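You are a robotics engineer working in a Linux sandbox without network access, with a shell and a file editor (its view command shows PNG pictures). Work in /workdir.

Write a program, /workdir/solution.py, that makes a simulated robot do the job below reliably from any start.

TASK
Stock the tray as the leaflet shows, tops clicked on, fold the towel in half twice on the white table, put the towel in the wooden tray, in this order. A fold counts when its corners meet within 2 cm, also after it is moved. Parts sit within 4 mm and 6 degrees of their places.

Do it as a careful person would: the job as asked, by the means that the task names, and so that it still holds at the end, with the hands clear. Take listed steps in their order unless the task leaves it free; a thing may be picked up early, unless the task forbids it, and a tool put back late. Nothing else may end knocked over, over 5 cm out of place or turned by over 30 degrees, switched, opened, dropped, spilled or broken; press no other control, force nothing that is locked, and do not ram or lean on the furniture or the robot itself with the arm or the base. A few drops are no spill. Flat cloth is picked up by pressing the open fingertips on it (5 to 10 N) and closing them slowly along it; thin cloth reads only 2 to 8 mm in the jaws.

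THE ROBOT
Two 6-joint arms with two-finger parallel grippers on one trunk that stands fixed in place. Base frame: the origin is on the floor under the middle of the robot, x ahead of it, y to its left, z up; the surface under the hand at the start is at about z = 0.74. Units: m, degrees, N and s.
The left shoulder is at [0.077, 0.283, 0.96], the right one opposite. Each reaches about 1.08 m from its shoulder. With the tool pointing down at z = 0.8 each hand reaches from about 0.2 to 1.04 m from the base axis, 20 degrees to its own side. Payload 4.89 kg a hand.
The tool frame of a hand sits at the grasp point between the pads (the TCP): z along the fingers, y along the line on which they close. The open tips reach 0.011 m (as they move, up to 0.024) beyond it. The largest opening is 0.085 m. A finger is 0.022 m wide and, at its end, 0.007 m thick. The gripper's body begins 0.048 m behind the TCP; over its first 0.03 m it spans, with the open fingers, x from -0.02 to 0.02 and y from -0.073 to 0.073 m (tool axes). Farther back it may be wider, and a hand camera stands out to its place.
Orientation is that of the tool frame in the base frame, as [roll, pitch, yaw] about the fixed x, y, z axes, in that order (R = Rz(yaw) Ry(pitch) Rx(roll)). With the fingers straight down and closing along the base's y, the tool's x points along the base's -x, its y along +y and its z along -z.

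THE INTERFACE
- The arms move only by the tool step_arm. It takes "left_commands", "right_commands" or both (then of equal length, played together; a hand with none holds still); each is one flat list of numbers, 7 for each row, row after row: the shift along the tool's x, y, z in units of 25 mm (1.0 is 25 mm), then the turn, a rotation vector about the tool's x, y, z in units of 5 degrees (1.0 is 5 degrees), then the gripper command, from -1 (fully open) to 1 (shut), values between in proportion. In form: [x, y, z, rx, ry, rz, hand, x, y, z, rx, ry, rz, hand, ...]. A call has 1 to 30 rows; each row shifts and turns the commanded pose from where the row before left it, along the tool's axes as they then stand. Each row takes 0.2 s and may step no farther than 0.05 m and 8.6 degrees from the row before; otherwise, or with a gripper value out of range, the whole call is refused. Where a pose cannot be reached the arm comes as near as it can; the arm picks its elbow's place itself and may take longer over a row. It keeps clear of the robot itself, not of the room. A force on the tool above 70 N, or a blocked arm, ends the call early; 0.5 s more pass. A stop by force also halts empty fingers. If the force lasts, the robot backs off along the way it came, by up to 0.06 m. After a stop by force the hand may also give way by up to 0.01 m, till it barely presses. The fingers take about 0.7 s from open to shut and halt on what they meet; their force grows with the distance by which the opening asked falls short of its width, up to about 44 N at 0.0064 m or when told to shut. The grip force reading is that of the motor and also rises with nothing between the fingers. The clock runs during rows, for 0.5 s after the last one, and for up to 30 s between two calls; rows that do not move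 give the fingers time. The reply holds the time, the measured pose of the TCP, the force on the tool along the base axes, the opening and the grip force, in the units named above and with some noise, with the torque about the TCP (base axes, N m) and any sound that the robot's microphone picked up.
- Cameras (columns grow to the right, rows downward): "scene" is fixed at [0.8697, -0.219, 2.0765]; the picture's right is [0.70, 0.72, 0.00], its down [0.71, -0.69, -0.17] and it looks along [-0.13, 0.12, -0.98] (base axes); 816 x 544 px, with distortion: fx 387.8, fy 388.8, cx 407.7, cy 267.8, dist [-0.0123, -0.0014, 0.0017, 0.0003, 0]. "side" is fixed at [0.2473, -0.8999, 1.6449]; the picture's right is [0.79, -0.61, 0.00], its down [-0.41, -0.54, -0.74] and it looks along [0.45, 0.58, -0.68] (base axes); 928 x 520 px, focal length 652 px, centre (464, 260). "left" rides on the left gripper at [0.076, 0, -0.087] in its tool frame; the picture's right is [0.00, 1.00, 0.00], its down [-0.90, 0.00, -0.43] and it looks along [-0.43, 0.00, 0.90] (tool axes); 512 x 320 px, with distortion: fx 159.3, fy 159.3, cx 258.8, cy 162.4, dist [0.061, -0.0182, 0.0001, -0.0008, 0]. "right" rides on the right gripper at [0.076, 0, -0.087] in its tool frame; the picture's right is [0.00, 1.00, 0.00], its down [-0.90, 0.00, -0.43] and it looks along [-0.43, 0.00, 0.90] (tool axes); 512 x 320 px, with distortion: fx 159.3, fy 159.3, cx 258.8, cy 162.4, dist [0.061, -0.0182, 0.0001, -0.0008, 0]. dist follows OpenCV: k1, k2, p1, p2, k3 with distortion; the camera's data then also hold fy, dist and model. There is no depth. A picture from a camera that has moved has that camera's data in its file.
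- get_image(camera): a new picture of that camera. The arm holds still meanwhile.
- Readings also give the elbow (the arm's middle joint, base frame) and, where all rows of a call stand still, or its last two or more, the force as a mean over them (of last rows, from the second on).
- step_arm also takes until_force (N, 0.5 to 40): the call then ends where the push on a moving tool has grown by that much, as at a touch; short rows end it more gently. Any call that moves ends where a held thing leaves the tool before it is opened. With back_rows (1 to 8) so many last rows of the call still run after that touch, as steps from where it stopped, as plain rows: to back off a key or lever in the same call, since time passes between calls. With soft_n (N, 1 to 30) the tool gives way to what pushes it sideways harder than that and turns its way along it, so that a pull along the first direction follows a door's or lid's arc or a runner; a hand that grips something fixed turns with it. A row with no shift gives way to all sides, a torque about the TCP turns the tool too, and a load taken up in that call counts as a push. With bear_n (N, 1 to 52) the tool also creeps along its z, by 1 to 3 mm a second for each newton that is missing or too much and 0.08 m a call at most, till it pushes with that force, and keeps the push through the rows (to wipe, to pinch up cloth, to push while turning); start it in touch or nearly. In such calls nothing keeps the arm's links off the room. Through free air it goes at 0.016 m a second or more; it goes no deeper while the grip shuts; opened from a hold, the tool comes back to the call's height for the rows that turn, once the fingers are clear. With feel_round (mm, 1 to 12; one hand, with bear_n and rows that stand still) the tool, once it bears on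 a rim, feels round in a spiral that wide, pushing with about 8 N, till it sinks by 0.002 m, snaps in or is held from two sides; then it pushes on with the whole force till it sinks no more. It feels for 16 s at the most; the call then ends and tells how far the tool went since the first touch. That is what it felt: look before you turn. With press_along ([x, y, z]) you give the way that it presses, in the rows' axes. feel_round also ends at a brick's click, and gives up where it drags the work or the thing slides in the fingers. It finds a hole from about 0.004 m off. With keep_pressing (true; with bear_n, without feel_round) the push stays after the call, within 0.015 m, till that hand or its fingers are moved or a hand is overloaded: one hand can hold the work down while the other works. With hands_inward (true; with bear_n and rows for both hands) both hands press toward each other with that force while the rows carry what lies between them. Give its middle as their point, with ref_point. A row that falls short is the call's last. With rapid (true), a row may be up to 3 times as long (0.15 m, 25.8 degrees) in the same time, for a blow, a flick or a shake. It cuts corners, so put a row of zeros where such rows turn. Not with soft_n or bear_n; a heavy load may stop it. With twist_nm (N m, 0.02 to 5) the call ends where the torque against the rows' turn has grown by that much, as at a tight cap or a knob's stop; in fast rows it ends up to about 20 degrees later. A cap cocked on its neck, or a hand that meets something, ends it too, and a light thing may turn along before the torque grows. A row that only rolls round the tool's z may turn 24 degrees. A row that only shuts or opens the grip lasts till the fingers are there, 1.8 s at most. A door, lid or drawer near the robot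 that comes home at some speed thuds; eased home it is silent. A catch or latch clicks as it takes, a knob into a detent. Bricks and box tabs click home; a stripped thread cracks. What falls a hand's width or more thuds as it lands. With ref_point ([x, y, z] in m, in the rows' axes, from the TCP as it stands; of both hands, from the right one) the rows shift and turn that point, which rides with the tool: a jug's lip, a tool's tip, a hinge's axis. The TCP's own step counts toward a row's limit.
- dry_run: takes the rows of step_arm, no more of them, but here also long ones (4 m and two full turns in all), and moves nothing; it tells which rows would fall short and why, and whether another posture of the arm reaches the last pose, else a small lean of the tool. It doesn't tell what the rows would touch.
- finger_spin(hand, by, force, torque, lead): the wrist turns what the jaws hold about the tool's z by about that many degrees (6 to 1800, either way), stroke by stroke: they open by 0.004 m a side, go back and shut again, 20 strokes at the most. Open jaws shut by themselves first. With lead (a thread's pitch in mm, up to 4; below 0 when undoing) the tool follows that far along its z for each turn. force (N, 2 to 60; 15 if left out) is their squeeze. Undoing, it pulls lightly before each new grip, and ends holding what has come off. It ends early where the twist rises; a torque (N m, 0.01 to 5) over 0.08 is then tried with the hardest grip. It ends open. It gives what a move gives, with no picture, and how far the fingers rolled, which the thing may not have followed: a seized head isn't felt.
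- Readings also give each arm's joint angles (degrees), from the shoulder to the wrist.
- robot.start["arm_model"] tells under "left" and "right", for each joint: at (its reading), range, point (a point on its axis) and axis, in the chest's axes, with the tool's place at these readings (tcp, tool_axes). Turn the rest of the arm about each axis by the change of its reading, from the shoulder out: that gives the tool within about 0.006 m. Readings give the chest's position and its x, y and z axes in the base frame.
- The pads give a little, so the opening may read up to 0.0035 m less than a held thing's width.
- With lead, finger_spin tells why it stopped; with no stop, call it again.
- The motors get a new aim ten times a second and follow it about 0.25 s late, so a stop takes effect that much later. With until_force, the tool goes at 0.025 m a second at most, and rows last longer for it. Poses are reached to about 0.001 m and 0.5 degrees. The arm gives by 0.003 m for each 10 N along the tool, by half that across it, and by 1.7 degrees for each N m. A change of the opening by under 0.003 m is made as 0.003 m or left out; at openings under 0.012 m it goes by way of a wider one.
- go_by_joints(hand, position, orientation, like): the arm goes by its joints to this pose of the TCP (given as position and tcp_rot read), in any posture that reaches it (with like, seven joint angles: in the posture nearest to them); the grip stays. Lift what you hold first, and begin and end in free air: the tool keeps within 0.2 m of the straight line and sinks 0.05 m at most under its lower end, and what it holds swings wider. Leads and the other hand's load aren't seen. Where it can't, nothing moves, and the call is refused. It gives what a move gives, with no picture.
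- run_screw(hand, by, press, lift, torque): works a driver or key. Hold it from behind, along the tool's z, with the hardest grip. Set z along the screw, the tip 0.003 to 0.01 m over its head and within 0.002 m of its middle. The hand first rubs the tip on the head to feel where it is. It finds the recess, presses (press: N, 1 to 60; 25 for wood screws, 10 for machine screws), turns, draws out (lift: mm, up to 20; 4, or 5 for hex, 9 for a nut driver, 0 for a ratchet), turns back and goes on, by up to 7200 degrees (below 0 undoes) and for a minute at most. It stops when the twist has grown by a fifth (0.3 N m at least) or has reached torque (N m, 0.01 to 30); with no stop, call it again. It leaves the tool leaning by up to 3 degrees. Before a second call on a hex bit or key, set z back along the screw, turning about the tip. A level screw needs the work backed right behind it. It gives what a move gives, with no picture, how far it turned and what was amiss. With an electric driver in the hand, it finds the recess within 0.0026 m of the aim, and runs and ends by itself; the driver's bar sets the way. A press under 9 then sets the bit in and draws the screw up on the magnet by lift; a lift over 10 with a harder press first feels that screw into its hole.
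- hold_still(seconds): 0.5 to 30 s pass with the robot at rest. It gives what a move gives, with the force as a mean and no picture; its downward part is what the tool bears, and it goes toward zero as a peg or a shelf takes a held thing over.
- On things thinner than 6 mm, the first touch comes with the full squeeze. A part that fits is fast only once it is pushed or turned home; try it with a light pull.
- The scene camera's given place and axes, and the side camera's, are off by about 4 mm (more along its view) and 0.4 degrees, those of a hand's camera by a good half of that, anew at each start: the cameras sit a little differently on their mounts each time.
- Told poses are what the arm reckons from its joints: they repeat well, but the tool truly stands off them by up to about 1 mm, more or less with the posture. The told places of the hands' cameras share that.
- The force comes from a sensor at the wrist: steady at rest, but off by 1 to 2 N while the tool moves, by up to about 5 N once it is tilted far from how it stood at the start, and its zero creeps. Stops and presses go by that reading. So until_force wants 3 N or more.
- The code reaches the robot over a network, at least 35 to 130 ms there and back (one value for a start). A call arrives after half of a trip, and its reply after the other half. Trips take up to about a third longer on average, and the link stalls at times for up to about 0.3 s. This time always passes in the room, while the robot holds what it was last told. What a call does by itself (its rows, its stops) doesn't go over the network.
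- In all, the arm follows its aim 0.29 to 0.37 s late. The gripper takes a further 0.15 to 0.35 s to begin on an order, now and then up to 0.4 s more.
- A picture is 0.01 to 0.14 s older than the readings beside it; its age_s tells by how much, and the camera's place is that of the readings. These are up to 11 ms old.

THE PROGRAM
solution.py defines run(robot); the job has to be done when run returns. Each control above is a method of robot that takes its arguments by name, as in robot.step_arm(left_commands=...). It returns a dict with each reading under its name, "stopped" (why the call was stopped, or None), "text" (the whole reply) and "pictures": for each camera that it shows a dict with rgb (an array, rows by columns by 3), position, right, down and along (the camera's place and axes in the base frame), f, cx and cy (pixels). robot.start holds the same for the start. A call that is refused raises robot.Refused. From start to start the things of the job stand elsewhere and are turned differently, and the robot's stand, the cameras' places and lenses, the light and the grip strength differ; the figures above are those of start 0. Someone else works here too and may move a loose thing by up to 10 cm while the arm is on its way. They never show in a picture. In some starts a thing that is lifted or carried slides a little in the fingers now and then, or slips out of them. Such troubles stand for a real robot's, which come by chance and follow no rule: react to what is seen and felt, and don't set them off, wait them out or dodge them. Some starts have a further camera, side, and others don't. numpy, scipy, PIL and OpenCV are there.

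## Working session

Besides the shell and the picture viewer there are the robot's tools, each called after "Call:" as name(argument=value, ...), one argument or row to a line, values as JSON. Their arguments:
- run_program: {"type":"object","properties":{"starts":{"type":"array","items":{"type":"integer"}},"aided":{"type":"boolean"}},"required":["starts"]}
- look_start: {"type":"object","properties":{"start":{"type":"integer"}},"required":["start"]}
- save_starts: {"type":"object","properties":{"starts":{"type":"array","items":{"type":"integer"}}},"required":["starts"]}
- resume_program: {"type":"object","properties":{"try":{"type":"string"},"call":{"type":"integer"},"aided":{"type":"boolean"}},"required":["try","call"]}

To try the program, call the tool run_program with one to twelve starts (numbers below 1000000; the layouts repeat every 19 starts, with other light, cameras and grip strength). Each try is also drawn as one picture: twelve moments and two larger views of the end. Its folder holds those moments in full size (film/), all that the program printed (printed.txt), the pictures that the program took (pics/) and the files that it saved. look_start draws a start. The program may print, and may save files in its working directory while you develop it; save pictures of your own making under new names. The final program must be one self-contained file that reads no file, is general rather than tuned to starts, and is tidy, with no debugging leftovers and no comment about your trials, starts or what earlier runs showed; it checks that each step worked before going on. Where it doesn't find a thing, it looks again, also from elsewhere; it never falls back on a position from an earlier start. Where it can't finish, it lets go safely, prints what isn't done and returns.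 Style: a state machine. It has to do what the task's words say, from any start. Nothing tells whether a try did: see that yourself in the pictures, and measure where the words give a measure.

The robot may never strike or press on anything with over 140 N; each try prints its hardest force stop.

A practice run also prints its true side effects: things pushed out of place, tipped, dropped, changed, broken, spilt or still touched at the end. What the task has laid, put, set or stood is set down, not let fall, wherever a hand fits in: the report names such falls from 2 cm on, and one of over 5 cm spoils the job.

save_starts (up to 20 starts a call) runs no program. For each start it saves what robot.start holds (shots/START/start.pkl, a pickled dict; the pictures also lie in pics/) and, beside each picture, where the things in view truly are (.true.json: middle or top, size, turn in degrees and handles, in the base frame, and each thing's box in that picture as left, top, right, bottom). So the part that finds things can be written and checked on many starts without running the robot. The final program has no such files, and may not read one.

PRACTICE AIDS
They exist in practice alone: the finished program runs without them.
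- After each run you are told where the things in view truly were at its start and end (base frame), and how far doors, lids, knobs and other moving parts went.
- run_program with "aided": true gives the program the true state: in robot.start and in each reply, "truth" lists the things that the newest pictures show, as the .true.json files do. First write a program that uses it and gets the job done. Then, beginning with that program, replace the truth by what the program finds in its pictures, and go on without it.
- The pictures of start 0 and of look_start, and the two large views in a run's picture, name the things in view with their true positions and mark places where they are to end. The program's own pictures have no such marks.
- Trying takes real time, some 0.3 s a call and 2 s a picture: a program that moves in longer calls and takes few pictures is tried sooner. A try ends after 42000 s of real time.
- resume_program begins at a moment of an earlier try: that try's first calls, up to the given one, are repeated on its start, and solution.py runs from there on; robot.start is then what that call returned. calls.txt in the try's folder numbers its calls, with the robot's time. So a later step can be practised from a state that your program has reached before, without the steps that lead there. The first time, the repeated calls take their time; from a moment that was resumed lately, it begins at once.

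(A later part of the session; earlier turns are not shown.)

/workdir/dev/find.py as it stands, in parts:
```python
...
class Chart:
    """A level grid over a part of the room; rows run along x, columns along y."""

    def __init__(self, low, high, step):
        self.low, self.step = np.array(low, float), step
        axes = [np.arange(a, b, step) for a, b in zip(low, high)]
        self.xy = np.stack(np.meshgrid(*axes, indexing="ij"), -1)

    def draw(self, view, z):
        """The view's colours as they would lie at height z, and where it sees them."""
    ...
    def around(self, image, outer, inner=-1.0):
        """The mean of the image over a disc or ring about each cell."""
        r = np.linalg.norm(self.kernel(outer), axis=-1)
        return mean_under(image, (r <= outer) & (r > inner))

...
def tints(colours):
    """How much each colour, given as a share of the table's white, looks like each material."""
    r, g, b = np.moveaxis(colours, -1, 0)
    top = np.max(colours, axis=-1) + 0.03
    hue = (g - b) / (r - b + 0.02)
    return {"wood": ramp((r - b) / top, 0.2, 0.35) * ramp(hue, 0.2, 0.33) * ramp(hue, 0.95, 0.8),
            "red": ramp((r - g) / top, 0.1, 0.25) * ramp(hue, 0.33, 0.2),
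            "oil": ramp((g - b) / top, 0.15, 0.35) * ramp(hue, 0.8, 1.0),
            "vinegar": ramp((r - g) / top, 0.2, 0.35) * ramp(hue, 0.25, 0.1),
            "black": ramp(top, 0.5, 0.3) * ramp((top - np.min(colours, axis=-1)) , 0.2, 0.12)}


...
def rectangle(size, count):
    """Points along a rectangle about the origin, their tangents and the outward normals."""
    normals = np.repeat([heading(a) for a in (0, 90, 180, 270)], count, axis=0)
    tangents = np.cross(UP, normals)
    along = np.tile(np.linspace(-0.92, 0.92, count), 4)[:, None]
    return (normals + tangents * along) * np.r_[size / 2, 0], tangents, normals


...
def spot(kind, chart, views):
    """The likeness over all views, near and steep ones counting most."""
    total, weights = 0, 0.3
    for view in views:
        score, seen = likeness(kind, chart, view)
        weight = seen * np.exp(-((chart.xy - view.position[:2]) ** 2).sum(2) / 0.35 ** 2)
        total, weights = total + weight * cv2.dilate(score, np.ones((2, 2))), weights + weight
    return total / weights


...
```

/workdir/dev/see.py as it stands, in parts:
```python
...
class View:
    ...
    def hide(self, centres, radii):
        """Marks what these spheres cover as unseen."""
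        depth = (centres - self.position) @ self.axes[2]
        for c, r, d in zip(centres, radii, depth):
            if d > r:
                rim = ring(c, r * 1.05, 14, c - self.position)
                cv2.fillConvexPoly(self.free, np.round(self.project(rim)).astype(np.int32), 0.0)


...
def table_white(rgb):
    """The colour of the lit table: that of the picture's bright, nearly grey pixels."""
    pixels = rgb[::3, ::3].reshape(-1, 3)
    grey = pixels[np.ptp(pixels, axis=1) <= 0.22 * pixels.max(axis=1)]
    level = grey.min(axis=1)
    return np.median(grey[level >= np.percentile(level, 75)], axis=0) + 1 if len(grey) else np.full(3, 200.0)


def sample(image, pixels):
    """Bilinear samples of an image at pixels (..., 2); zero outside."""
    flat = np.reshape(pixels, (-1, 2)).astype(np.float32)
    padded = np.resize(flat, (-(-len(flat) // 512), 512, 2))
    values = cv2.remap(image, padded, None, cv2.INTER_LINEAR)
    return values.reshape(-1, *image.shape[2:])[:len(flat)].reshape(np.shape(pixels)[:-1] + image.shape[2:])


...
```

```bash
cd /workdir/dev; mkdir -p src; cat > src/a_geometry.py <<'E'
from collections import Counter
from dataclasses import dataclass

import cv2
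import numpy as np
from scipy.optimize import least_squares
from scipy.spatial.transform import Rotation, Slerp

HANDS = ("left", "right")
SIDE = {"left": 1.0, "right": -1.0}
OTHER = {"left": "right", "right": "left"}
UP = np.array([0.0, 0.0, 1.0])
OPEN = 0.085
CAMERA = np.array([0.076, 0.0, -0.087])
CAMERA_AXES = np.array([[0.0, 1.0, 0.0], [-0.902, 0.0, -0.431], [-0.431, 0.0, 0.902]])
MOUNT_SPREAD = np.array([0.003, 0.003, 0.006, 0.005, 0.005, 0.005])

TABLE, TABLE_Z = np.array([0.70, 1.20]), 0.74
TRAY, TRAY_TOP, TRAY_FLOOR = np.array([0.28, 0.284]), 0.766, 0.746
WELLS = np.array([[0.102, 0.066 * k, 0.0] for k in (1.5, 0.5, -0.5, -1.5)])
HOLDER = np.array([0.10, 0.044])


class Trouble(Exception):
    """A step did not turn out as it should."""


# ---------------------------------------------------------------- geometry

def unit(v):
    v = np.asarray(v, float)
    return v / (np.linalg.norm(v, axis=-1, keepdims=True) + 1e-12)


def heading(deg):
    return np.array([np.cos(np.radians(deg)), np.sin(np.radians(deg)), 0.0])


def bearing(v):
    return np.degrees(np.arctan2(v[1], v[0]))


def turn(axis, deg):
    return Rotation.from_rotvec(unit(axis) * np.radians(deg)).as_matrix()


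def tool(yaw=0.0, pitch=0.0):
    """Fingers down and closing along y, swung forward by pitch, then turned by yaw."""
    return turn(UP, yaw) @ turn([0, 1, 0], -pitch) @ np.diag([-1.0, 1.0, -1.0])


def at(xy, z):
    return np.array([xy[0], xy[1], z], float)


def apart(a, b):
    """The level distance between two points."""
    return float(np.hypot(a[0] - b[0], a[1] - b[1]))


def raised(pose, by):
    return pose[0] + by * UP, pose[1]


def angle_between(a, b):
    return np.degrees(np.arccos(np.clip((np.sum(a * b) - 1) / 2, -1, 1)))


def frame(axis):
    """A rotation whose z is the given axis."""
    z = unit(axis)
    x = unit(np.cross([0, 1, 0] if abs(z[1]) < 0.9 else [1, 0, 0], z))
    return np.c_[x, np.cross(z, x), z]


def circle(count):
    a = np.linspace(0, 2 * np.pi, count, endpoint=False)
    return np.c_[np.cos(a), np.sin(a), 0 * a]


def square(reach, step):
    a = np.arange(-reach, reach + step / 2, step)
    return np.stack(np.meshgrid(a, a, [0.0]), -1).reshape(-1, 3)


def ramp(value, low, high):
    return np.clip((value - low) / (high - low), 0, 1)


def effort(a, b):
    """The number of full-speed rows between two poses."""
    return max(np.linalg.norm(b[0] - a[0]) / 0.048, angle_between(a[1], b[1]) / 8.3)


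def length(poses):
    return sum(effort(a, b) for a, b in zip(poses, poses[1:]))


def sweep(poses, count):
    """count poses, evenly spaced in effort, from just after the first pose to the last."""
    marks = np.cumsum([0.0] + [effort(a, b) + 1e-6 for a, b in zip(poses, poses[1:])])
    ts = np.minimum(np.linspace(0, marks[-1], count + 1)[1:], marks[-1])
    places = np.array([np.interp(ts, marks, column) for column in np.array([p for p, _ in poses]).T]).T
    return list(zip(places, Slerp(marks, Rotation.from_matrix([R for _, R in poses]))(ts).as_matrix()))


# ---------------------------------------------------------------- the arms

def azimuth(hand, p):
    """The direction in which the arm lies when its hand hangs over p."""
    d = np.array(p[:2]) - [0.06, 0.42 * SIDE[hand]]
    return bearing(d) + SIDE[hand] * np.degrees(np.arcsin(0.134 / max(np.linalg.norm(d), 0.2)))


def posture(hand, pose, bend=16):
    """The wrist's roll and the places of the elbow and the wrist joints; None if the pose is out of easy reach."""
    (p, R), side = pose, SIDE[hand]
    base, flange = np.array([0.06, 0.42 * side, 0.96]), p - 0.242 * R[:, 2]
    out = heading(azimuth(hand, flange))
    across = np.array([-out[1], out[0], 0.0])
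    if apart(flange, base) < 0.2 or abs(R[:, 2] @ across) > 0.95:
        return None
    link = unit(np.cross(R[:, 2], across))
    wrist = flange - 0.1 * link
    x, z = (wrist - base) @ out, wrist[2] - base[2]
    elbow = np.arccos(np.clip((x * x + z * z - 0.425 ** 2 - 0.392 ** 2) / (2 * 0.425 * 0.392), -1, 1))
    shoulder = np.arctan2(x, z) - np.arctan2(0.392 * np.sin(elbow), 0.425 + 0.392 * np.cos(elbow))
    nod = np.degrees(shoulder + elbow + np.arctan2(link[2], link @ out))
    roll = np.degrees(np.arctan2(R[:, 1] @ link, -R[:, 0] @ link))
    if not (bend < np.degrees(elbow) < 148 and shoulder > -0.6 and -50 < nod < 255 and abs(roll) < 165):
        return None
    return roll, np.array([base + 0.425 * (np.sin(shoulder) * out + np.cos(shoulder) * UP),
                           wrist + 0.127 * side * across, wrist, flange])


def leaning(hand, p, yaw=None):
    """The pose at p with the fingers down, or leaning outward just enough to be reached."""
    out = azimuth(hand, p)
    for lean in range(0, 91, 3):
        pose = np.array(p, float), turn(heading(out - 90), lean) @ tool(out if yaw is None else yaw)
        if posture(hand, pose, 26):
            break
    return pose


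def tip_reach(opening):
    """How far the fingertips stand beyond the tool's origin."""
    return 0.025 - 0.014 * (opening / OPEN) ** 2.4


def hand_spheres(opening):
    """The fingers (first 18), the gripper's body, its camera and the wrist, as x, y, z, radius in tool axes."""
    tip, half = tip_reach(opening), opening / 2
    finger = [(x, half + 0.004, tip - d, 0.0045) for x in (-0.0075, 0, 0.0075) for d in (0.0045, 0.012)]
    finger += [(x, half + 0.006, tip - 0.022, 0.007) for x in (-0.005, 0.005)] + [(0, half + 0.009, tip - 0.035, 0.011)]
    knuckle = [(0, half + 0.014, tip - 0.049, 0.014), (0, 0.032 + 0.5 * half, -0.052, 0.02), (0, 0.045, -0.075, 0.022)]
    body = [(0, 0, -0.068, 0.021), (0, 0, -0.105, 0.042), (0, 0, -0.15, 0.045), (0, 0, -0.2, 0.05),
            (0.082, 0, -0.098, 0.028), (0.05, 0, -0.12, 0.015), (-0.048, 0, -0.13, 0.022)]
    return np.array([(x, s * y, z, r) for x, y, z, r in finger + knuckle for s in (-1, 1)] + body)


def carried(spheres, pose):
    return np.c_[spheres[:, :3] @ pose[1].T + pose[0], spheres[:, 3]]


class Rig:
    """Moves the hands through poses given in the base frame."""

    def __init__(self, robot):
        self.robot, self.reply = robot, robot.start
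        self.opening = {hand: OPEN if self.width(hand) > 0.08 else 0.0 for hand in HANDS}
        self.clicks = 0

    def pose(self, hand):
        R = Rotation.from_euler("xyz", self.reply[hand + "_tcp_rot"], degrees=True).as_matrix()
        return np.array(self.reply[hand + "_position"], float), R

    def width(self, hand):
        return self.reply[hand + "_width"]

    def force(self, hand):
        return np.array(self.reply.get(hand + "_mean force", self.reply[hand + "_contact_force"]))

    def play(self, paths, openings=None, **options):
        """Runs one pose a row for each hand in paths. Returns why it was stopped, or None."""
        rows, widths = {}, {}
        for hand, path in paths.items():
            widths[hand] = np.broadcast_to((openings or {}).get(hand, self.opening[hand]), len(path))
            rows[hand] = [[*R0.T @ (p - p0) / 0.025, *Rotation.from_matrix(R0.T @ R).as_rotvec(degrees=True) / 5,
                           np.clip(1 - 2 * w / OPEN, -1, 1)]
                          for (p0, R0), (p, R), w in zip([self.pose(hand)] + path, path, widths[hand])]
            self.opening[hand] = float(widths[hand][-1])
        for k in range(0, max(map(len, rows.values())), 30):
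            commands = {hand + "_commands": np.ravel(r[k:k + 30]).tolist() for hand, r in rows.items()}
            self.reply = self.robot.step_arm(**commands, **options)
            self.clicks += any("heard" in line and "click" in line for line in self.reply["text"].splitlines())
            if self.reply["stopped"]:
                break
        return self.reply["stopped"]

    def move(self, goals, pace=1.0, openings=None, rest=0, **options):
        """goals: for each hand the poses to pass through. pace: the share of the top speed."""
        ways = {hand: [self.pose(hand)] + list(poses) for hand, poses in goals.items()}
        count = int(max(map(length, ways.values())) / pace) + 1
        return self.play({hand: sweep(way, count) + way[-1:] * rest for hand, way in ways.items()}, openings, **options)

    def go(self, hand, *poses, opening=None, **options):
        return self.move({hand: poses}, openings=None if opening is None else {hand: opening}, **options)

    def shift(self, hand, by, **options):
        p, R = self.pose(hand)
        return self.go(hand, (p + by, R), **options)

    def grip(self, hand, opening, rows=1, **options):
        widths = np.linspace(min(self.width(hand), OPEN), opening, rows + 1)[1:]
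        return self.play({hand: [self.pose(hand)] * rows}, {hand: widths}, **options)

    def press(self, hand, force, seconds, **options):
        """Bears straight down with this force."""
        pose = self.pose(hand)
        return self.play({hand: [pose] * round(seconds / 0.2)}, bear_n=force, press_along=(-pose[1][2]).tolist(), **options)

    def picture(self, camera):
        return self.robot.get_image(camera=camera)["pictures"][camera]
E
cat > src/b_vision.py <<'E'


# ---------------------------------------------------------------- pictures

def sample(image, pixels):
    """Bilinear samples of an image at pixels (..., 2); zero outside."""
    flat = np.reshape(pixels, (-1, 2)).astype(np.float32)
    values = cv2.remap(image, np.resize(flat, (len(flat) // 512 + 1, 512, 2)), None, cv2.INTER_LINEAR)
    return values.reshape(-1, *image.shape[2:])[:len(flat)].reshape(np.shape(pixels)[:-1] + image.shape[2:])


def slopes(rgb):
    smooth = cv2.GaussianBlur(np.float32(rgb @ [0.3, 0.4, 0.3]), (0, 0), 0.6)
    return np.dstack([cv2.Sobel(smooth, cv2.CV_32F, *d, scale=1 / 8) for d in ((1, 0), (0, 1))])


def table_white(rgb):
    """The colour of the lit table: that of the picture's bright, nearly grey pixels."""
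    pixels = rgb[::3, ::3].reshape(-1, 3)
    grey = pixels[np.ptp(pixels, axis=1) <= 0.22 * pixels.max(axis=1)]
    level = grey.min(axis=1)
    return np.median(grey[level >= np.percentile(level, 75)], axis=0) + 1 if len(grey) else np.full(3, 200.0)


def tints(colours):
    """How much each colour, given as a share of the table's white, looks like each material."""
    r, g, b = np.moveaxis(colours, -1, 0)
    top = colours.max(axis=-1) + 0.03
    hue = (g - b) / (np.maximum(r - b, 0) + 0.02)
    return {"wood": ramp((r - b) / top, 0.2, 0.35) * ramp(hue, 0.2, 0.33) * ramp(hue, 0.95, 0.8),
            "towel": ramp((r - g) / top, 0.08, 0.18) * ramp(hue, 0.36, 0.24),
            "oil": ramp((g - b) / top, 0.15, 0.35) * ramp(hue, 0.8, 1.0),
            "vinegar": ramp((r - g) / top, 0.2, 0.35) * ramp(hue, 0.25, 0.1),
            "black": ramp(top, 0.5, 0.3) * ramp(np.ptp(colours, axis=-1), 0.17, 0.09)}


class View:
    """A picture with its camera. mount: the camera's shift (m) and turn (rad) from where it is told to be."""

    def __init__(self, picture, mount):
        self.rgb = picture["rgb"].astype(np.float32)
        self.told = np.array(picture["position"]), np.array([picture[k] for k in ("right", "down", "along")])
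        self.focal = np.array([picture["f"], picture.get("fy", picture["f"])])
        self.middle = np.array([picture["cx"], picture["cy"]])
        self.dist = np.zeros(5) if picture.get("dist") is None else np.array(picture["dist"], float)
        self.free = np.ones(self.rgb.shape[:2], np.float32)
        self.slopes, self.white = slopes(self.rgb), table_white(self.rgb)
        self.remount(mount)

    def remount(self, mount):
        position, axes = self.told
        self.position = position + mount[:3] @ axes
        self.axes = Rotation.from_rotvec(mount[3:]).as_matrix() @ axes

    def project(self, points):
        c = (points - self.position) @ self.axes.T
        x, y = (np.clip(c[..., k] / np.maximum(c[..., 2], 1e-3), -2, 2) for k in (0, 1))
        k1, k2, p1, p2, k3 = self.dist
        r2 = np.minimum(x * x + y * y, 4.0)
        bulge = 1 + r2 * (k1 + r2 * (k2 + r2 * k3))
        bent = x * bulge + 2 * p1 * x * y + p2 * (r2 + 2 * x * x), y * bulge + 2 * p2 * x * y + p1 * (r2 + 2 * y * y)
        return np.stack(bent, -1) * self.focal + self.middle

    def rays(self, pixels):
        flat = (np.reshape(pixels, (-1, 1, 2)) - self.middle) / self.focal
        xy = cv2.undistortPoints(flat, np.eye(3), self.dist)[:, 0]
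        return unit(np.c_[xy, np.ones(len(xy))] @ self.axes).reshape(*np.shape(pixels)[:-1], 3)

    def sees(self, points):
        return sample(self.free, self.project(points)) > 0.9

    def hide(self, spheres):
        """Marks what these spheres cover as unseen."""
        for *centre, radius in spheres:
            sight = centre - self.position
            if sight @ self.axes[2] > radius:
                rim = centre + radius * circle(14) @ frame(sight).T
                cv2.fillConvexPoly(self.free, np.round(self.project(rim)).astype(np.int32), 0.0)

    def normals(self, points, tangents):
        pixels = self.project(points)
        return pixels, unit(self.project(points + 1e-4 * tangents) - pixels)[..., ::-1] * [1, -1]

    def agreement(self, outline, shifts):
        """How well an outline, moved by each shift, runs along the picture's edges (up to 1).

        An outline is its points, its tangents and the side on which it is lighter (zeros if that is not known)."""
        points, tangents, lighter = outline
        pixels, n = self.normals(points, tangents)
        sign = np.sign(((self.project(points + 1e-4 * lighter) - pixels) * n).sum(1)) * lighter.any(axis=1)
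        pixels = self.project(points + shifts[:, None])
        free, g = sample(self.free, pixels), sample(self.slopes, pixels)
        across, along = g[..., 0] * n[:, 0] + g[..., 1] * n[:, 1], g[..., 0] * n[:, 1] - g[..., 1] * n[:, 0]
        power = across ** 2 + along ** 2
        score = np.where(sign, sign * across / (np.sqrt(power) + 6), 0.6 * (across ** 2 - along ** 2) / (power + 6))
        weight = np.where(sign, 2 / max(np.count_nonzero(sign), 12), 1 / max(np.sum(sign == 0), 30))
        return (score * free) @ weight / np.maximum(free @ weight, 0.7 * weight.sum() + 1e-9)

    def nearest_edges(self, pixels, normals, reach):
        """Where, along each normal, the clearest edge lies, and how far it is to be trusted."""
        steps = np.arange(-reach - 1, reach + 1.01, 0.5)
        line = pixels[:, None] + normals[:, None] * steps[:, None]
        values = sample(self.rgb, line)
        values = (values[:, :-2] + 2 * values[:, 1:-1] + values[:, 2:]) / 4
        slope, offsets = np.linalg.norm(values[:, 2:] - values[:, :-2], axis=-1), steps[2:-2]
        k = np.clip(np.argmax(slope * np.exp(-0.5 * (offsets / reach) ** 2), axis=1), 1, len(offsets) - 2)
        a, b, c = (slope[np.arange(len(k)), k + j] for j in (-1, 0, 1))
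        peak = offsets[k] + 0.5 * np.clip(0.5 * (c - a) / np.maximum(2 * b - a - c, 1e-3), -1, 1)
        return pixels + normals * peak[:, None], b / (b + 15) * (sample(self.free, line).min(axis=1) > 0.99)


def fit_outline(views, outline, start, spread, reaches=(4, 2.5, 2), mounted=False):
    """Fits parameters so that outline(parameters, view) lies on edges; returns them and the share that does.

    With mounted, the last six parameters are the mount of the views' camera."""
    def placed(x, view):
        if mounted:
            view.remount(x[-6:])
        return outline(x, view)

    def misses(u):
        return np.concatenate([t * ((v.project(placed(start + u * spread, v)[0]) - q) * n).sum(1) for v, n, q, t in marks] + [0.3 * u])

    u = np.zeros(len(start))
    for reach in reaches:
        marks = []
        for view in views:
            pixels, normals = view.normals(*placed(start + u * spread, view)[:2])
            marks.append((view, normals, *view.nearest_edges(pixels, normals, reach)))
        u = least_squares(misses, u, loss="cauchy", f_scale=0.15 * reach, max_nfev=8).x
    trust = np.concatenate([mark[3] for mark in marks])
    return start + u * spread, trust[np.abs(misses(u)[:len(trust)]) < 0.6 * trust].sum() / (trust.sum() + 1)


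def mean_under(image, mask):
    return cv2.filter2D(np.float32(image), -1, np.float32(mask / mask.sum()))


class Chart:
    """A level grid over a part of the room; rows run along x, columns along y."""

    def __init__(self, low, high, step):
        self.low, self.step = np.array(low[:2], float), step
        self.xy = np.stack(np.meshgrid(*[np.arange(a, b, step) for a, b in zip(self.low, high)], indexing="ij"), -1)

    def points(self, z):
        return np.dstack([self.xy, np.full(self.xy.shape[:2], z)])

    def draw(self, view, z):
        """The view's colours, as shares of white, as they would lie at height z, and where it sees them."""
        pixels = view.project(self.points(z))
        return sample(view.rgb, pixels) / view.white, sample(view.free, pixels)

    def read(self, image, points):
        return sample(np.float32(image), (np.asarray(points)[..., 1::-1] - self.low[::-1]) / self.step)

    def kernel(self, reach):
        a = np.arange(-round(reach / self.step), round(reach / self.step) + 1) * self.step
        return np.stack(np.meshgrid(a, a, indexing="ij"), -1)

    def disc(self, radius):
        return np.uint8(np.linalg.norm(self.kernel(radius), axis=-1) <= radius)

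    def around(self, image, outer, inner=-1.0):
        """The mean of the image over a disc or ring about each cell."""
        r = np.linalg.norm(self.kernel(outer), axis=-1)
        return mean_under(image, (r <= outer) & (r > inner))

    def near(self, point, radius):
        return np.linalg.norm(self.xy - point[:2], axis=-1) < radius

    def peaks(self, score, count=1, gap=0.0):
        score, found = score.copy(), []
        for _ in range(count):
            k = np.unravel_index(score.argmax(), score.shape)
            found.append((score[k], self.xy[k]))
            score[self.near(self.xy[k], gap)] = -np.inf
        return found


# ---------------------------------------------------------------- the table and what stands fast on it

def rectangle(size, count):
    """Points along a rectangle about the origin, their tangents and the outward normals."""
    normals = np.repeat([heading(a) for a in (0, 90, 180, 270)], count, axis=0)
    tangents = np.cross(UP, normals)
    return (normals + tangents * np.tile(np.linspace(-0.92, 0.92, count), 4)[:, None]) * np.r_[size / 2, 0], tangents, normals


def joined(*outlines):
    return tuple(np.vstack(column) for column in zip(*outlines))


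def table_outline(centre):
    """The table's edges, but for the one at the wall."""
    points, tangents, normals = rectangle(TABLE, 50)
    return points[50:] + at(centre, TABLE_Z), tangents[50:], -normals[50:]


def tray_outline(tray, view, wells=range(4)):
    """The silhouette of a tray at x, y, yaw and the rims of these wells."""
    R, out = turn(UP, tray[2]), circle(24)
    points, tangents, normals = rectangle(TRAY, 20)
    points[:, 2] = np.where((((view.told[0] - at(tray, 0)) @ R - points) * normals).sum(1) > 0, TABLE_Z, TRAY_TOP)
    rims = [(WELLS[k] + 0.0217 * out + TRAY_TOP * UP, np.cross(UP, out), out) for k in wells]
    points, tangents, normals = (column @ R.T for column in joined((points, tangents, normals), *rims))
    return points + at(tray, 0), tangents, normals


def find_table(view):
    shifts = Chart((0.45, -0.4), (1.2, 0.3), 0.005).points(0).reshape(-1, 3)
    scores = np.concatenate([view.agreement(table_outline((0, 0)), part) for part in np.array_split(shifts, 10)])
    return scores.max(), shifts[scores.argmax(), :2]


def find_block(view, table, size, yaws):
    """How clearly a wooden block of this size is seen on the table, and its x, y and yaw."""
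    chart = Chart(table - TABLE / 2, table + TABLE / 2, 0.004)
    colours, seen = chart.draw(view, 0.758)
    wood, found = tints(colours)["wood"] * seen, []
    for yaw in yaws:
        edge = (np.abs(chart.kernel(0.75 * max(size) + 0.02) @ turn(UP, yaw)[:2, :2]) - size / 2).max(axis=-1)
        score, xy = chart.peaks(mean_under(wood, (edge < 0) & (edge > -0.02)) - mean_under(wood, (edge > 0.004) & (edge < 0.02)))[0]
        found.append((score, np.r_[xy, yaw]))
    return max(found, key=lambda f: f[0])


def find_leaflet(view, table):
    """How clearly the leaflet is seen, and its x, y and yaw, from the three brown trays drawn on it."""
    colours = view.rgb / view.white
    brown = np.float32(tints(colours)["wood"] * ramp(colours.mean(2), 0.6, 0.45))
    shifts = Chart(table + [-0.05, -0.5], table + [0.3, 0.35], 0.006).points(0).reshape(-1, 1, 3)
    drawings = np.array([[0.72, 0.29, 0.2, 0.15], [0.13, -0.64, 0.28, 0.17], [-0.6, -0.57, 0.25, 0.34]])

    def level(yaw, size):
        u, v = (drawings[:, :2] + size * circle(10)[:, None, :2] * drawings[:, 2:]).reshape(-1, 2).T
        face = np.c_[-0.0215 + 0.0735 * v, 0.21 * u, 0.8725 + 0.1325 * v]
        return sample(brown, view.project(face @ turn(UP, yaw).T + shifts)).mean(1)

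    scores = {yaw: level(yaw, 0.75) - level(yaw, 1.4) for yaw in range(-30, 31, 3)}
    yaw = max(scores, key=lambda a: scores[a].max())
    return scores[yaw].max(), np.r_[shifts[scores[yaw].argmax(), 0, :2], yaw]
E
cat > src/c_parts.py <<'E'


# ---------------------------------------------------------------- the parts

DARK, PLAIN, SHINY, UNUSED = range(4)


class Shape:
    """A turned part, in mm. profile: rows of height, radius and the look from there on.
    marks: circles on it, as x, y, height, radius and 1 if they are darker inside, -1 if lighter."""

    def __init__(self, profile, marks=()):
        self.z, self.r = np.array(profile, float).T[:2] / 1000
        self.looks, self.height = [row[2] for row in profile], self.z[-1]
        rims = [(0, 0, z, r, look == DARK, False) for z, r, look in profile if look != UNUSED]
        rows = []
        for x, y, z, r, sign, mark in rims + [(*m, True) for m in marks]:
            out = circle(int(4 + r) * (1 + mark))
            rows.append(np.c_[(out * r + [x, y, z]) / 1000, np.cross(UP, out), out * sign, np.full(len(out), mark)])
        self.circles = np.vstack(rows)

    def flanks(self, eye):
        """The silhouette lines seen from eye, and the streaks of light between them on metal."""
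        rows = []
        for z0, z1, r0, r1, look in zip(self.z, self.z[1:], self.r, self.r[1:], self.looks):
            if z1 - z0 < 0.003 or look == UNUSED:
                continue
            count, slope = int((z1 - z0) / 0.004) + 1, (r1 - r0) / (z1 - z0)
            z = z0 + (z1 - z0) * (np.arange(count) + 0.5) / count
            r = r0 + slope * (z - z0)
            cosine = (r - slope * (z - eye[2])) / (np.hypot(*eye[:2]) + 1e-9)
            for share in (-1, -0.45, -0.15, 0.15, 0.45, 1) if look == SHINY else (-1, 1):
                a = np.arctan2(eye[1], eye[0]) + share * np.arccos(np.clip(cosine, -1, 1))
                out = np.c_[np.cos(a), np.sin(a), 0 * a]
                row = np.c_[out[:, :2] * r[:, None], z, out * slope + UP, out * (look == DARK), np.full(count, abs(share) < 1)]
                rows.append(row[np.abs(cosine) < 1])
        return rows

    def outline(self, foot, axes, view):
        """The silhouette and the marks that the part shows to this view."""
        eye = (view.position - foot) @ axes
        rows = np.vstack([self.circles] + self.flanks(eye))
        steps = np.arange(-0.081, 0.082, 0.002)
        way = rows[:, None, :3] + unit(eye - rows[:, :3])[:, None] * steps[:, None]
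        inside = np.hypot(way[..., 0], way[..., 1]) < np.interp(way[..., 2], self.z, self.r, 0, 0) - 0.0003
        rows = rows[~(inside & ((steps > 0) | (rows[:, 9:] == 0))).any(axis=1)]
        return foot + rows[:, :3] @ axes.T, rows[:, 3:6] @ axes.T, rows[:, 6:9] @ axes.T


@dataclass
class Kind:
    shape: Shape
    count: int
    widest: float       # the height at which it shows best from above
    tips: float         # the height of the fingertips when it is taken standing
    width: float        # what the jaws then read
    sure: float         # the agreement from which on it counts as seen


CRUET = Shape([(0, 20, UNUSED), (54, 20, DARK), (63, 19.7, DARK), (73, 18, DARK), (85, 10.5, DARK), (102, 10.5, DARK)],
              [(0, 0, 102, 7.2, 1)])
SALT = Shape([(0, 20, PLAIN), (51, 20, PLAIN), (51.1, 16.8, PLAIN), (60, 16.8, PLAIN)], [(0, 0, 60, 13.6, 1), (0, 0, 60, 17, -1)])
PEPPER = Shape([(0, 20, UNUSED), (25, 20, DARK), (51, 20, DARK), (51.1, 16.8, DARK), (60, 16.8, DARK)])
TOP = Shape([(0, 21, PLAIN), (12, 21, PLAIN), (17, 15.5, PLAIN)], [(x, y, 17, 1.5, 1) for x, y, _ in 8.2 * circle(6)])
POURER = Shape([(0, 6.8, DARK), (12, 7, DARK), (12.1, 11.5, SHINY), (21, 11, PLAIN), (21.1, 4, SHINY), (52, 2.2, PLAIN)],
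               [(0, 0, 12, 7, 1)])
KINDS = {"oil": Kind(CRUET, 1, 0.068, 0.044, 0.04, 0.4), "vinegar": Kind(CRUET, 1, 0.068, 0.044, 0.04, 0.4),
         "pepper": Kind(PEPPER, 1, 0.048, 0.03, 0.04, 0.5), "top": Kind(TOP, 2, 0.015, 0.003, 0.042, 0.35),
         "salt": Kind(SALT, 1, 0.06, 0.03, 0.04, 0.26), "pourer": Kind(POURER, 2, 0.012, 0.002, 0.022, 0.42)}


@dataclass(eq=False)
class Part:
    name: str
    foot: np.ndarray
    axes: np.ndarray
    score: float = 0.0

    @property
    def kind(self):
        return KINDS[self.name]

    @property
    def upright(self):
        return self.axes[2, 2] > 0.9

    def point(self, along):
        return self.foot + along * self.axes[:, 2]

    def middle(self):
        return self.point(0.016 if self.name == "pourer" else self.kind.shape.height / 2)

    def moved(self, pose, to):
        """The part as it is once the hand that holds it has gone from one pose to another."""
        R = to[1] @ pose[1].T
        return Part(self.name, to[0] + R @ (self.foot - pose[0]), R @ self.axes)

    def slices(self):
        shape = self.kind.shape
        z = np.union1d(shape.z, np.arange(0, shape.height, 0.012))
        return np.c_[self.foot + z[:, None] * self.axes[:, 2], np.interp(z, shape.z, shape.r)]

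    def posts(self):
        """Upright cylinders (x, y, radius, top) that hold the part."""
        x, y, z, r = self.slices().T
        return np.c_[x, y, r, z + r * np.hypot(*self.axes[:2, 2])]

    def spheres(self):
        """Small spheres on the part's skin."""
        rim = circle(6) @ self.axes.T
        return np.vstack([np.c_[s[:3] + max(s[3] - 0.004, 0) * rim, np.full(6, 0.004)] for s in self.slices()])


def resting(name, xy, step=10):
    """The poses (foot, axes) in which such a part may rest with its telling end at xy."""
    if name == "pourer":
        lying = [turn(UP, yaw) @ turn([0, 1, 0], 94) for yaw in range(0, 360, step)]
        return [(at(xy, TABLE_Z + 0.0117) - 0.006 * axes[:, 2], axes) for axes in lying]
    return [(at(xy, TABLE_Z), turn(UP, yaw)) for yaw in (range(0, 60, 10) if name == "top" else [0])]


def best_pose(views, name, poses, shifts):
    """The part in the best of these poses, each tried at all shifts."""
    shape = KINDS[name].shape
    scores = np.array([np.mean([view.agreement(shape.outline(*pose, view), shifts) for view in views], 0) for pose in poses])
    i, k = np.unravel_index(scores.argmax(), scores.shape)
    return Part(name, poses[i][0] + shifts[k], poses[i][1], scores[i, k])


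def fit_part(views, name, poses, reach):
    """The part that fits the views best within reach of these poses, slid and turned on the level."""
    part = best_pose(views, name, poses, square(reach, 0.0012))
    for reach, spread in ((0.0016, 7), (0.0006, 2.5)):
        pivot = part.point(0.007)
        turns = [turn(UP, a) for a in (np.linspace(-spread, spread, 5) if len(poses) > 1 else [0])]
        part = best_pose(views, name, [(pivot + T @ (part.foot - pivot), T @ part.axes) for T in turns], square(reach, reach / 3))
    return part


def likeness(name, chart, view):
    """For each cell, how much it looks as if such a part were there, and whether the view sees it."""
    colours, seen = chart.draw(view, TABLE_Z + KINDS[name].widest)
    if name in ("salt", "top"):
        gy, gx = np.moveaxis(slopes(colours * 200), -1, 0)
        x, y = np.moveaxis(chart.kernel(0.024), -1, 0)
        band, a = (np.hypot(x, y) > 0.011) & (np.hypot(x, y) < (0.02 if name == "salt" else 0.023)), 2 * np.arctan2(y, x)
        score = sum(cv2.filter2D(np.float32(d / (gx ** 2 + gy ** 2 + 4)), -1, np.float32(k * band / band.sum()))
                    for d, k in ((gx ** 2 - gy ** 2, np.cos(a)), (2 * gx * gy, np.sin(a))))
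        score *= chart.around(ramp(colours.min(axis=2), 0.3, 0.5), 0.016)
    else:
        tint = tints(colours)[name if name in ("oil", "vinegar") else "black"]
        radius = 0.0055 if name == "pourer" else 0.015
        score = chart.around(tint, radius) - chart.around(tint, radius + 0.016, radius + 0.007)
    return score, ramp(chart.around(seen, 0.025), 0.8, 1)


def blend(chart, views, measure):
    """The mean of measure(view) -> (values, seen) over the views, the steep ones counting most."""
    total, weights = 0, 0.1
    for view in views:
        values, seen = measure(view)
        slant = np.linalg.norm(chart.xy - view.position[:2], axis=-1) / (view.position[2] - TABLE_Z)
        weight = seen * np.exp(-(slant / 0.9) ** 2)
        total, weights = total + weight * values, weights + weight
    return total / weights


def candidates(name, chart, views, allowed):
    """The likeliest places of such a part, each fitted to the two views that see it most steeply."""
    found = []
    likely = blend(chart, views, lambda view: likeness(name, chart, view))
    for level, xy in chart.peaks(np.where(allowed, likely, -1), KINDS[name].count + 3, 0.03):
        seeing = sorted((v for v in views if v.sees(at(xy, 0.77) + 0.02 * circle(6)).all()), key=lambda v: apart(v.position, xy))
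        if seeing and level > 0.15:
            part = fit_part(seeing[:2], name, resting(name, xy, 20), 0.004 if name == "pourer" else 0.012)
            found.append((part.score + 0.6 * level, part))
    return [part for _, part in sorted(found, key=lambda f: -f[0])]


def towel_mask(chart, views, z):
    """Where the checked cloth lies."""
    def checks(view):
        colours, seen = chart.draw(view, z)
        red = np.uint8(tints(colours)["towel"] > 0.5)
        return cv2.morphologyEx(red, cv2.MORPH_CLOSE, chart.disc(0.025)), ramp(chart.around(seen, 0.015), 0.8, 1)

    mask = cv2.morphologyEx(np.uint8(blend(chart, views, checks) > 0.45), cv2.MORPH_OPEN, chart.disc(0.008))
    count, labels, stats, _ = cv2.connectedComponentsWithStats(mask)
    return labels == 1 + stats[1:, cv2.CC_STAT_AREA].argmax() if count > 1 else mask > 0
E
cat > src/d_room.py <<'E'


# ---------------------------------------------------------------- keeping clear of things

def box_gap(points, place, size, top):
    d = np.abs((points - at(place, TABLE_Z)) @ turn(UP, place[2])) - [*size / 2, top - TABLE_Z]
    return np.linalg.norm(np.maximum(d, 0), axis=-1) + np.minimum(d.max(axis=-1), 0)


def post_gap(points, posts):
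    """The distance of each point to the nearest upright cylinder (rows of x, y, radius, top)."""
    side = np.hypot(points[:, :1] - posts[:, 0], points[:, 1:2] - posts[:, 1]) - posts[:, 2]
    over = points[:, 2:3] - posts[:, 3]
    gap = np.hypot(np.maximum(side, 0), np.maximum(over, 0)) + np.minimum(np.maximum(side, over), 0)
    return gap.min(axis=1, initial=1.0)


class Room:
    """What is known to stand where, and the poses and ways that keep clear of it."""

    def __init__(self, table, tray, holder, leaflet):
        self.table, self.tray, self.holder, self.leaflet = table, tray, holder, leaflet
        self.loose, self.placed, self.towel = [], {}, np.zeros((0, 4))

    def well(self, k, z=TRAY_FLOOR):
        return at(self.tray, z) + turn(UP, self.tray[2]) @ WELLS[k]

    def fixed_gap(self, points):
        """The distance of each point to the tray, the holder, the leaflet and the walls."""
        back, across, up = ((points - at(self.leaflet, TABLE_Z)) @ turn(UP, self.leaflet[2])).T
        sides = np.c_[0.485 * up - 0.875 * (back + 0.1), np.abs(across) - 0.215, up - 0.27]
        return np.min([box_gap(points, self.tray, TRAY, TRAY_TOP), box_gap(points, self.holder, HOLDER, TABLE_Z + 0.02),
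                       np.linalg.norm(np.maximum(sides, 0), axis=1) + np.minimum(sides.max(axis=1), 0),
                       self.table[0] + 0.35 - points[:, 0], self.table[1] + 0.68 - points[:, 1]], axis=0)

    def gap(self, spheres, target=None, towel=True):
        """The least distance of these spheres to anything but the target."""
        posts = [part.posts() for part in self.loose + list(self.placed.values()) if part is not target]
        posts = np.vstack(posts + [self.towel[:len(self.towel) * towel]])
        gaps = np.minimum(self.fixed_gap(spheres[:, :3]), post_gap(spheres[:, :3], posts)) - spheres[:, 3]
        return min(gaps.min(), 10 * (spheres[:, 2] - spheres[:, 3] - TABLE_Z).min())

    def clearance(self, hand, poses, spheres, target=None, towel=True):
        """The least gap of the arm and these spheres of its hand over the poses; below 0 if one is out of reach."""
        postures = [posture(hand, pose) for pose in poses]
        if None in postures or np.abs(np.diff([roll for roll, _ in postures])).max(initial=0) > 90:
            return -1.0
        arms = [np.c_[np.vstack([np.linspace(joints[0], joints[1], 5), joints[2:]]), np.full(7, 0.062)] for _, joints in postures]
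        return self.gap(np.vstack(arms + [carried(spheres, pose) for pose in poses]), target, towel)

    def way(self, hand, start, goal, spheres):
        """Poses that lead from start to goal as low as is safe."""
        half = sweep([start, goal], 2)[0]
        tried = []
        for z in np.arange(max(start[0][2], goal[0][2]), 1.2, 0.02):
            for R in (half[1], turn(UP, 180) @ half[1]):
                way = [(at(start[0], z), start[1]), (at(half[0], z), R), (at(goal[0], z), goal[1])]
                gap = self.clearance(hand, sweep(way, int(2 * length(way)) + 2), spheres)
                if gap > 0.012:
                    return way + [goal]
                tried.append((gap, way + [goal]))
                if gap > -1:
                    break
        gap, way = max(tried, key=lambda t: t[0], default=(1, [goal]))
        if gap < 0:
            raise Trouble(f"no clear way for the {hand} hand")
        return way

    def lookout(self, hand, point, like, opening, distance=0.125):
        """A pose near the orientation like whose camera sees the point from as straight above as may be."""
        out, spheres, options = azimuth(hand, point), hand_spheres(opening), []
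        for R in [like] + [turn(heading(out - 90), lean) @ tool(out + yaw) for lean in (0, 15, 30, 45) for yaw in range(-150, 151, 30)]:
            for slant in (0, 12, 24, 36, 48):
                sight = turn(heading(out - 90), slant) @ -UP
                across, down, along = CAMERA_AXES @ R.T @ sight
                if abs(across) < 0.7 * along and -0.65 * along < down < -0.1 * along:
                    options += [(2 * slant + 0.2 * angle_between(R, like) + 400 * more, (point - (distance + more) * sight - R @ CAMERA, R))
                                for more in (0, 0.03, 0.06, 0.1)]
        for _, pose in sorted(options, key=lambda o: o[0]):
            if self.clearance(hand, [pose], spheres) > 0.015:
                return pose
        raise Trouble(f"no place for the {hand} hand to look from")

    def grasp(self, hand, part, options, opening):
        """Of the options (cost, pose), the one with the best mix of cost and room; None if none is safe."""
        spheres, scored = hand_spheres(opening), []
        for cost, pose in options:
            poses = [pose, backed(pose, 0.03), backed(pose, 0.06)]
            gap = self.clearance(hand, poses, spheres, part, towel=False)
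            body = carried(spheres[18:], pose)
            if gap > 0.002 and (post_gap(body[:, :3], part.posts()) - body[:, 3]).min() > 0.003:
                cloth = (post_gap(carried(spheres, pose)[:, :3], self.towel) - spheres[:, 3]).min()
                scored.append((cost + 4000 * max(0.015 - gap, 0) + 1500 * max(0.01 - cloth, 0), pose))
        return min(scored, key=lambda s: s[0], default=(0, None))[1]


def backed(pose, by):
    """The pose drawn back, halfway between along the fingers and straight up."""
    return pose[0] + by * unit(UP - pose[1][:, 2]), pose[1]


def pinching(point, tips, yaw, pitch, width):
    """The pose whose fingertips end at height tips, their lower corner at the point if they lean."""
    R = tool(yaw, pitch)
    corner = 0.008 * np.clip(pitch / 30, -1, 1)
    drop = abs((0.011 * np.sign(pitch) - corner) * np.sin(np.radians(pitch)))
    return at(point, tips + drop) - R @ [corner, 0, tip_reach(width)], R
E
```

```text
(no output)
```

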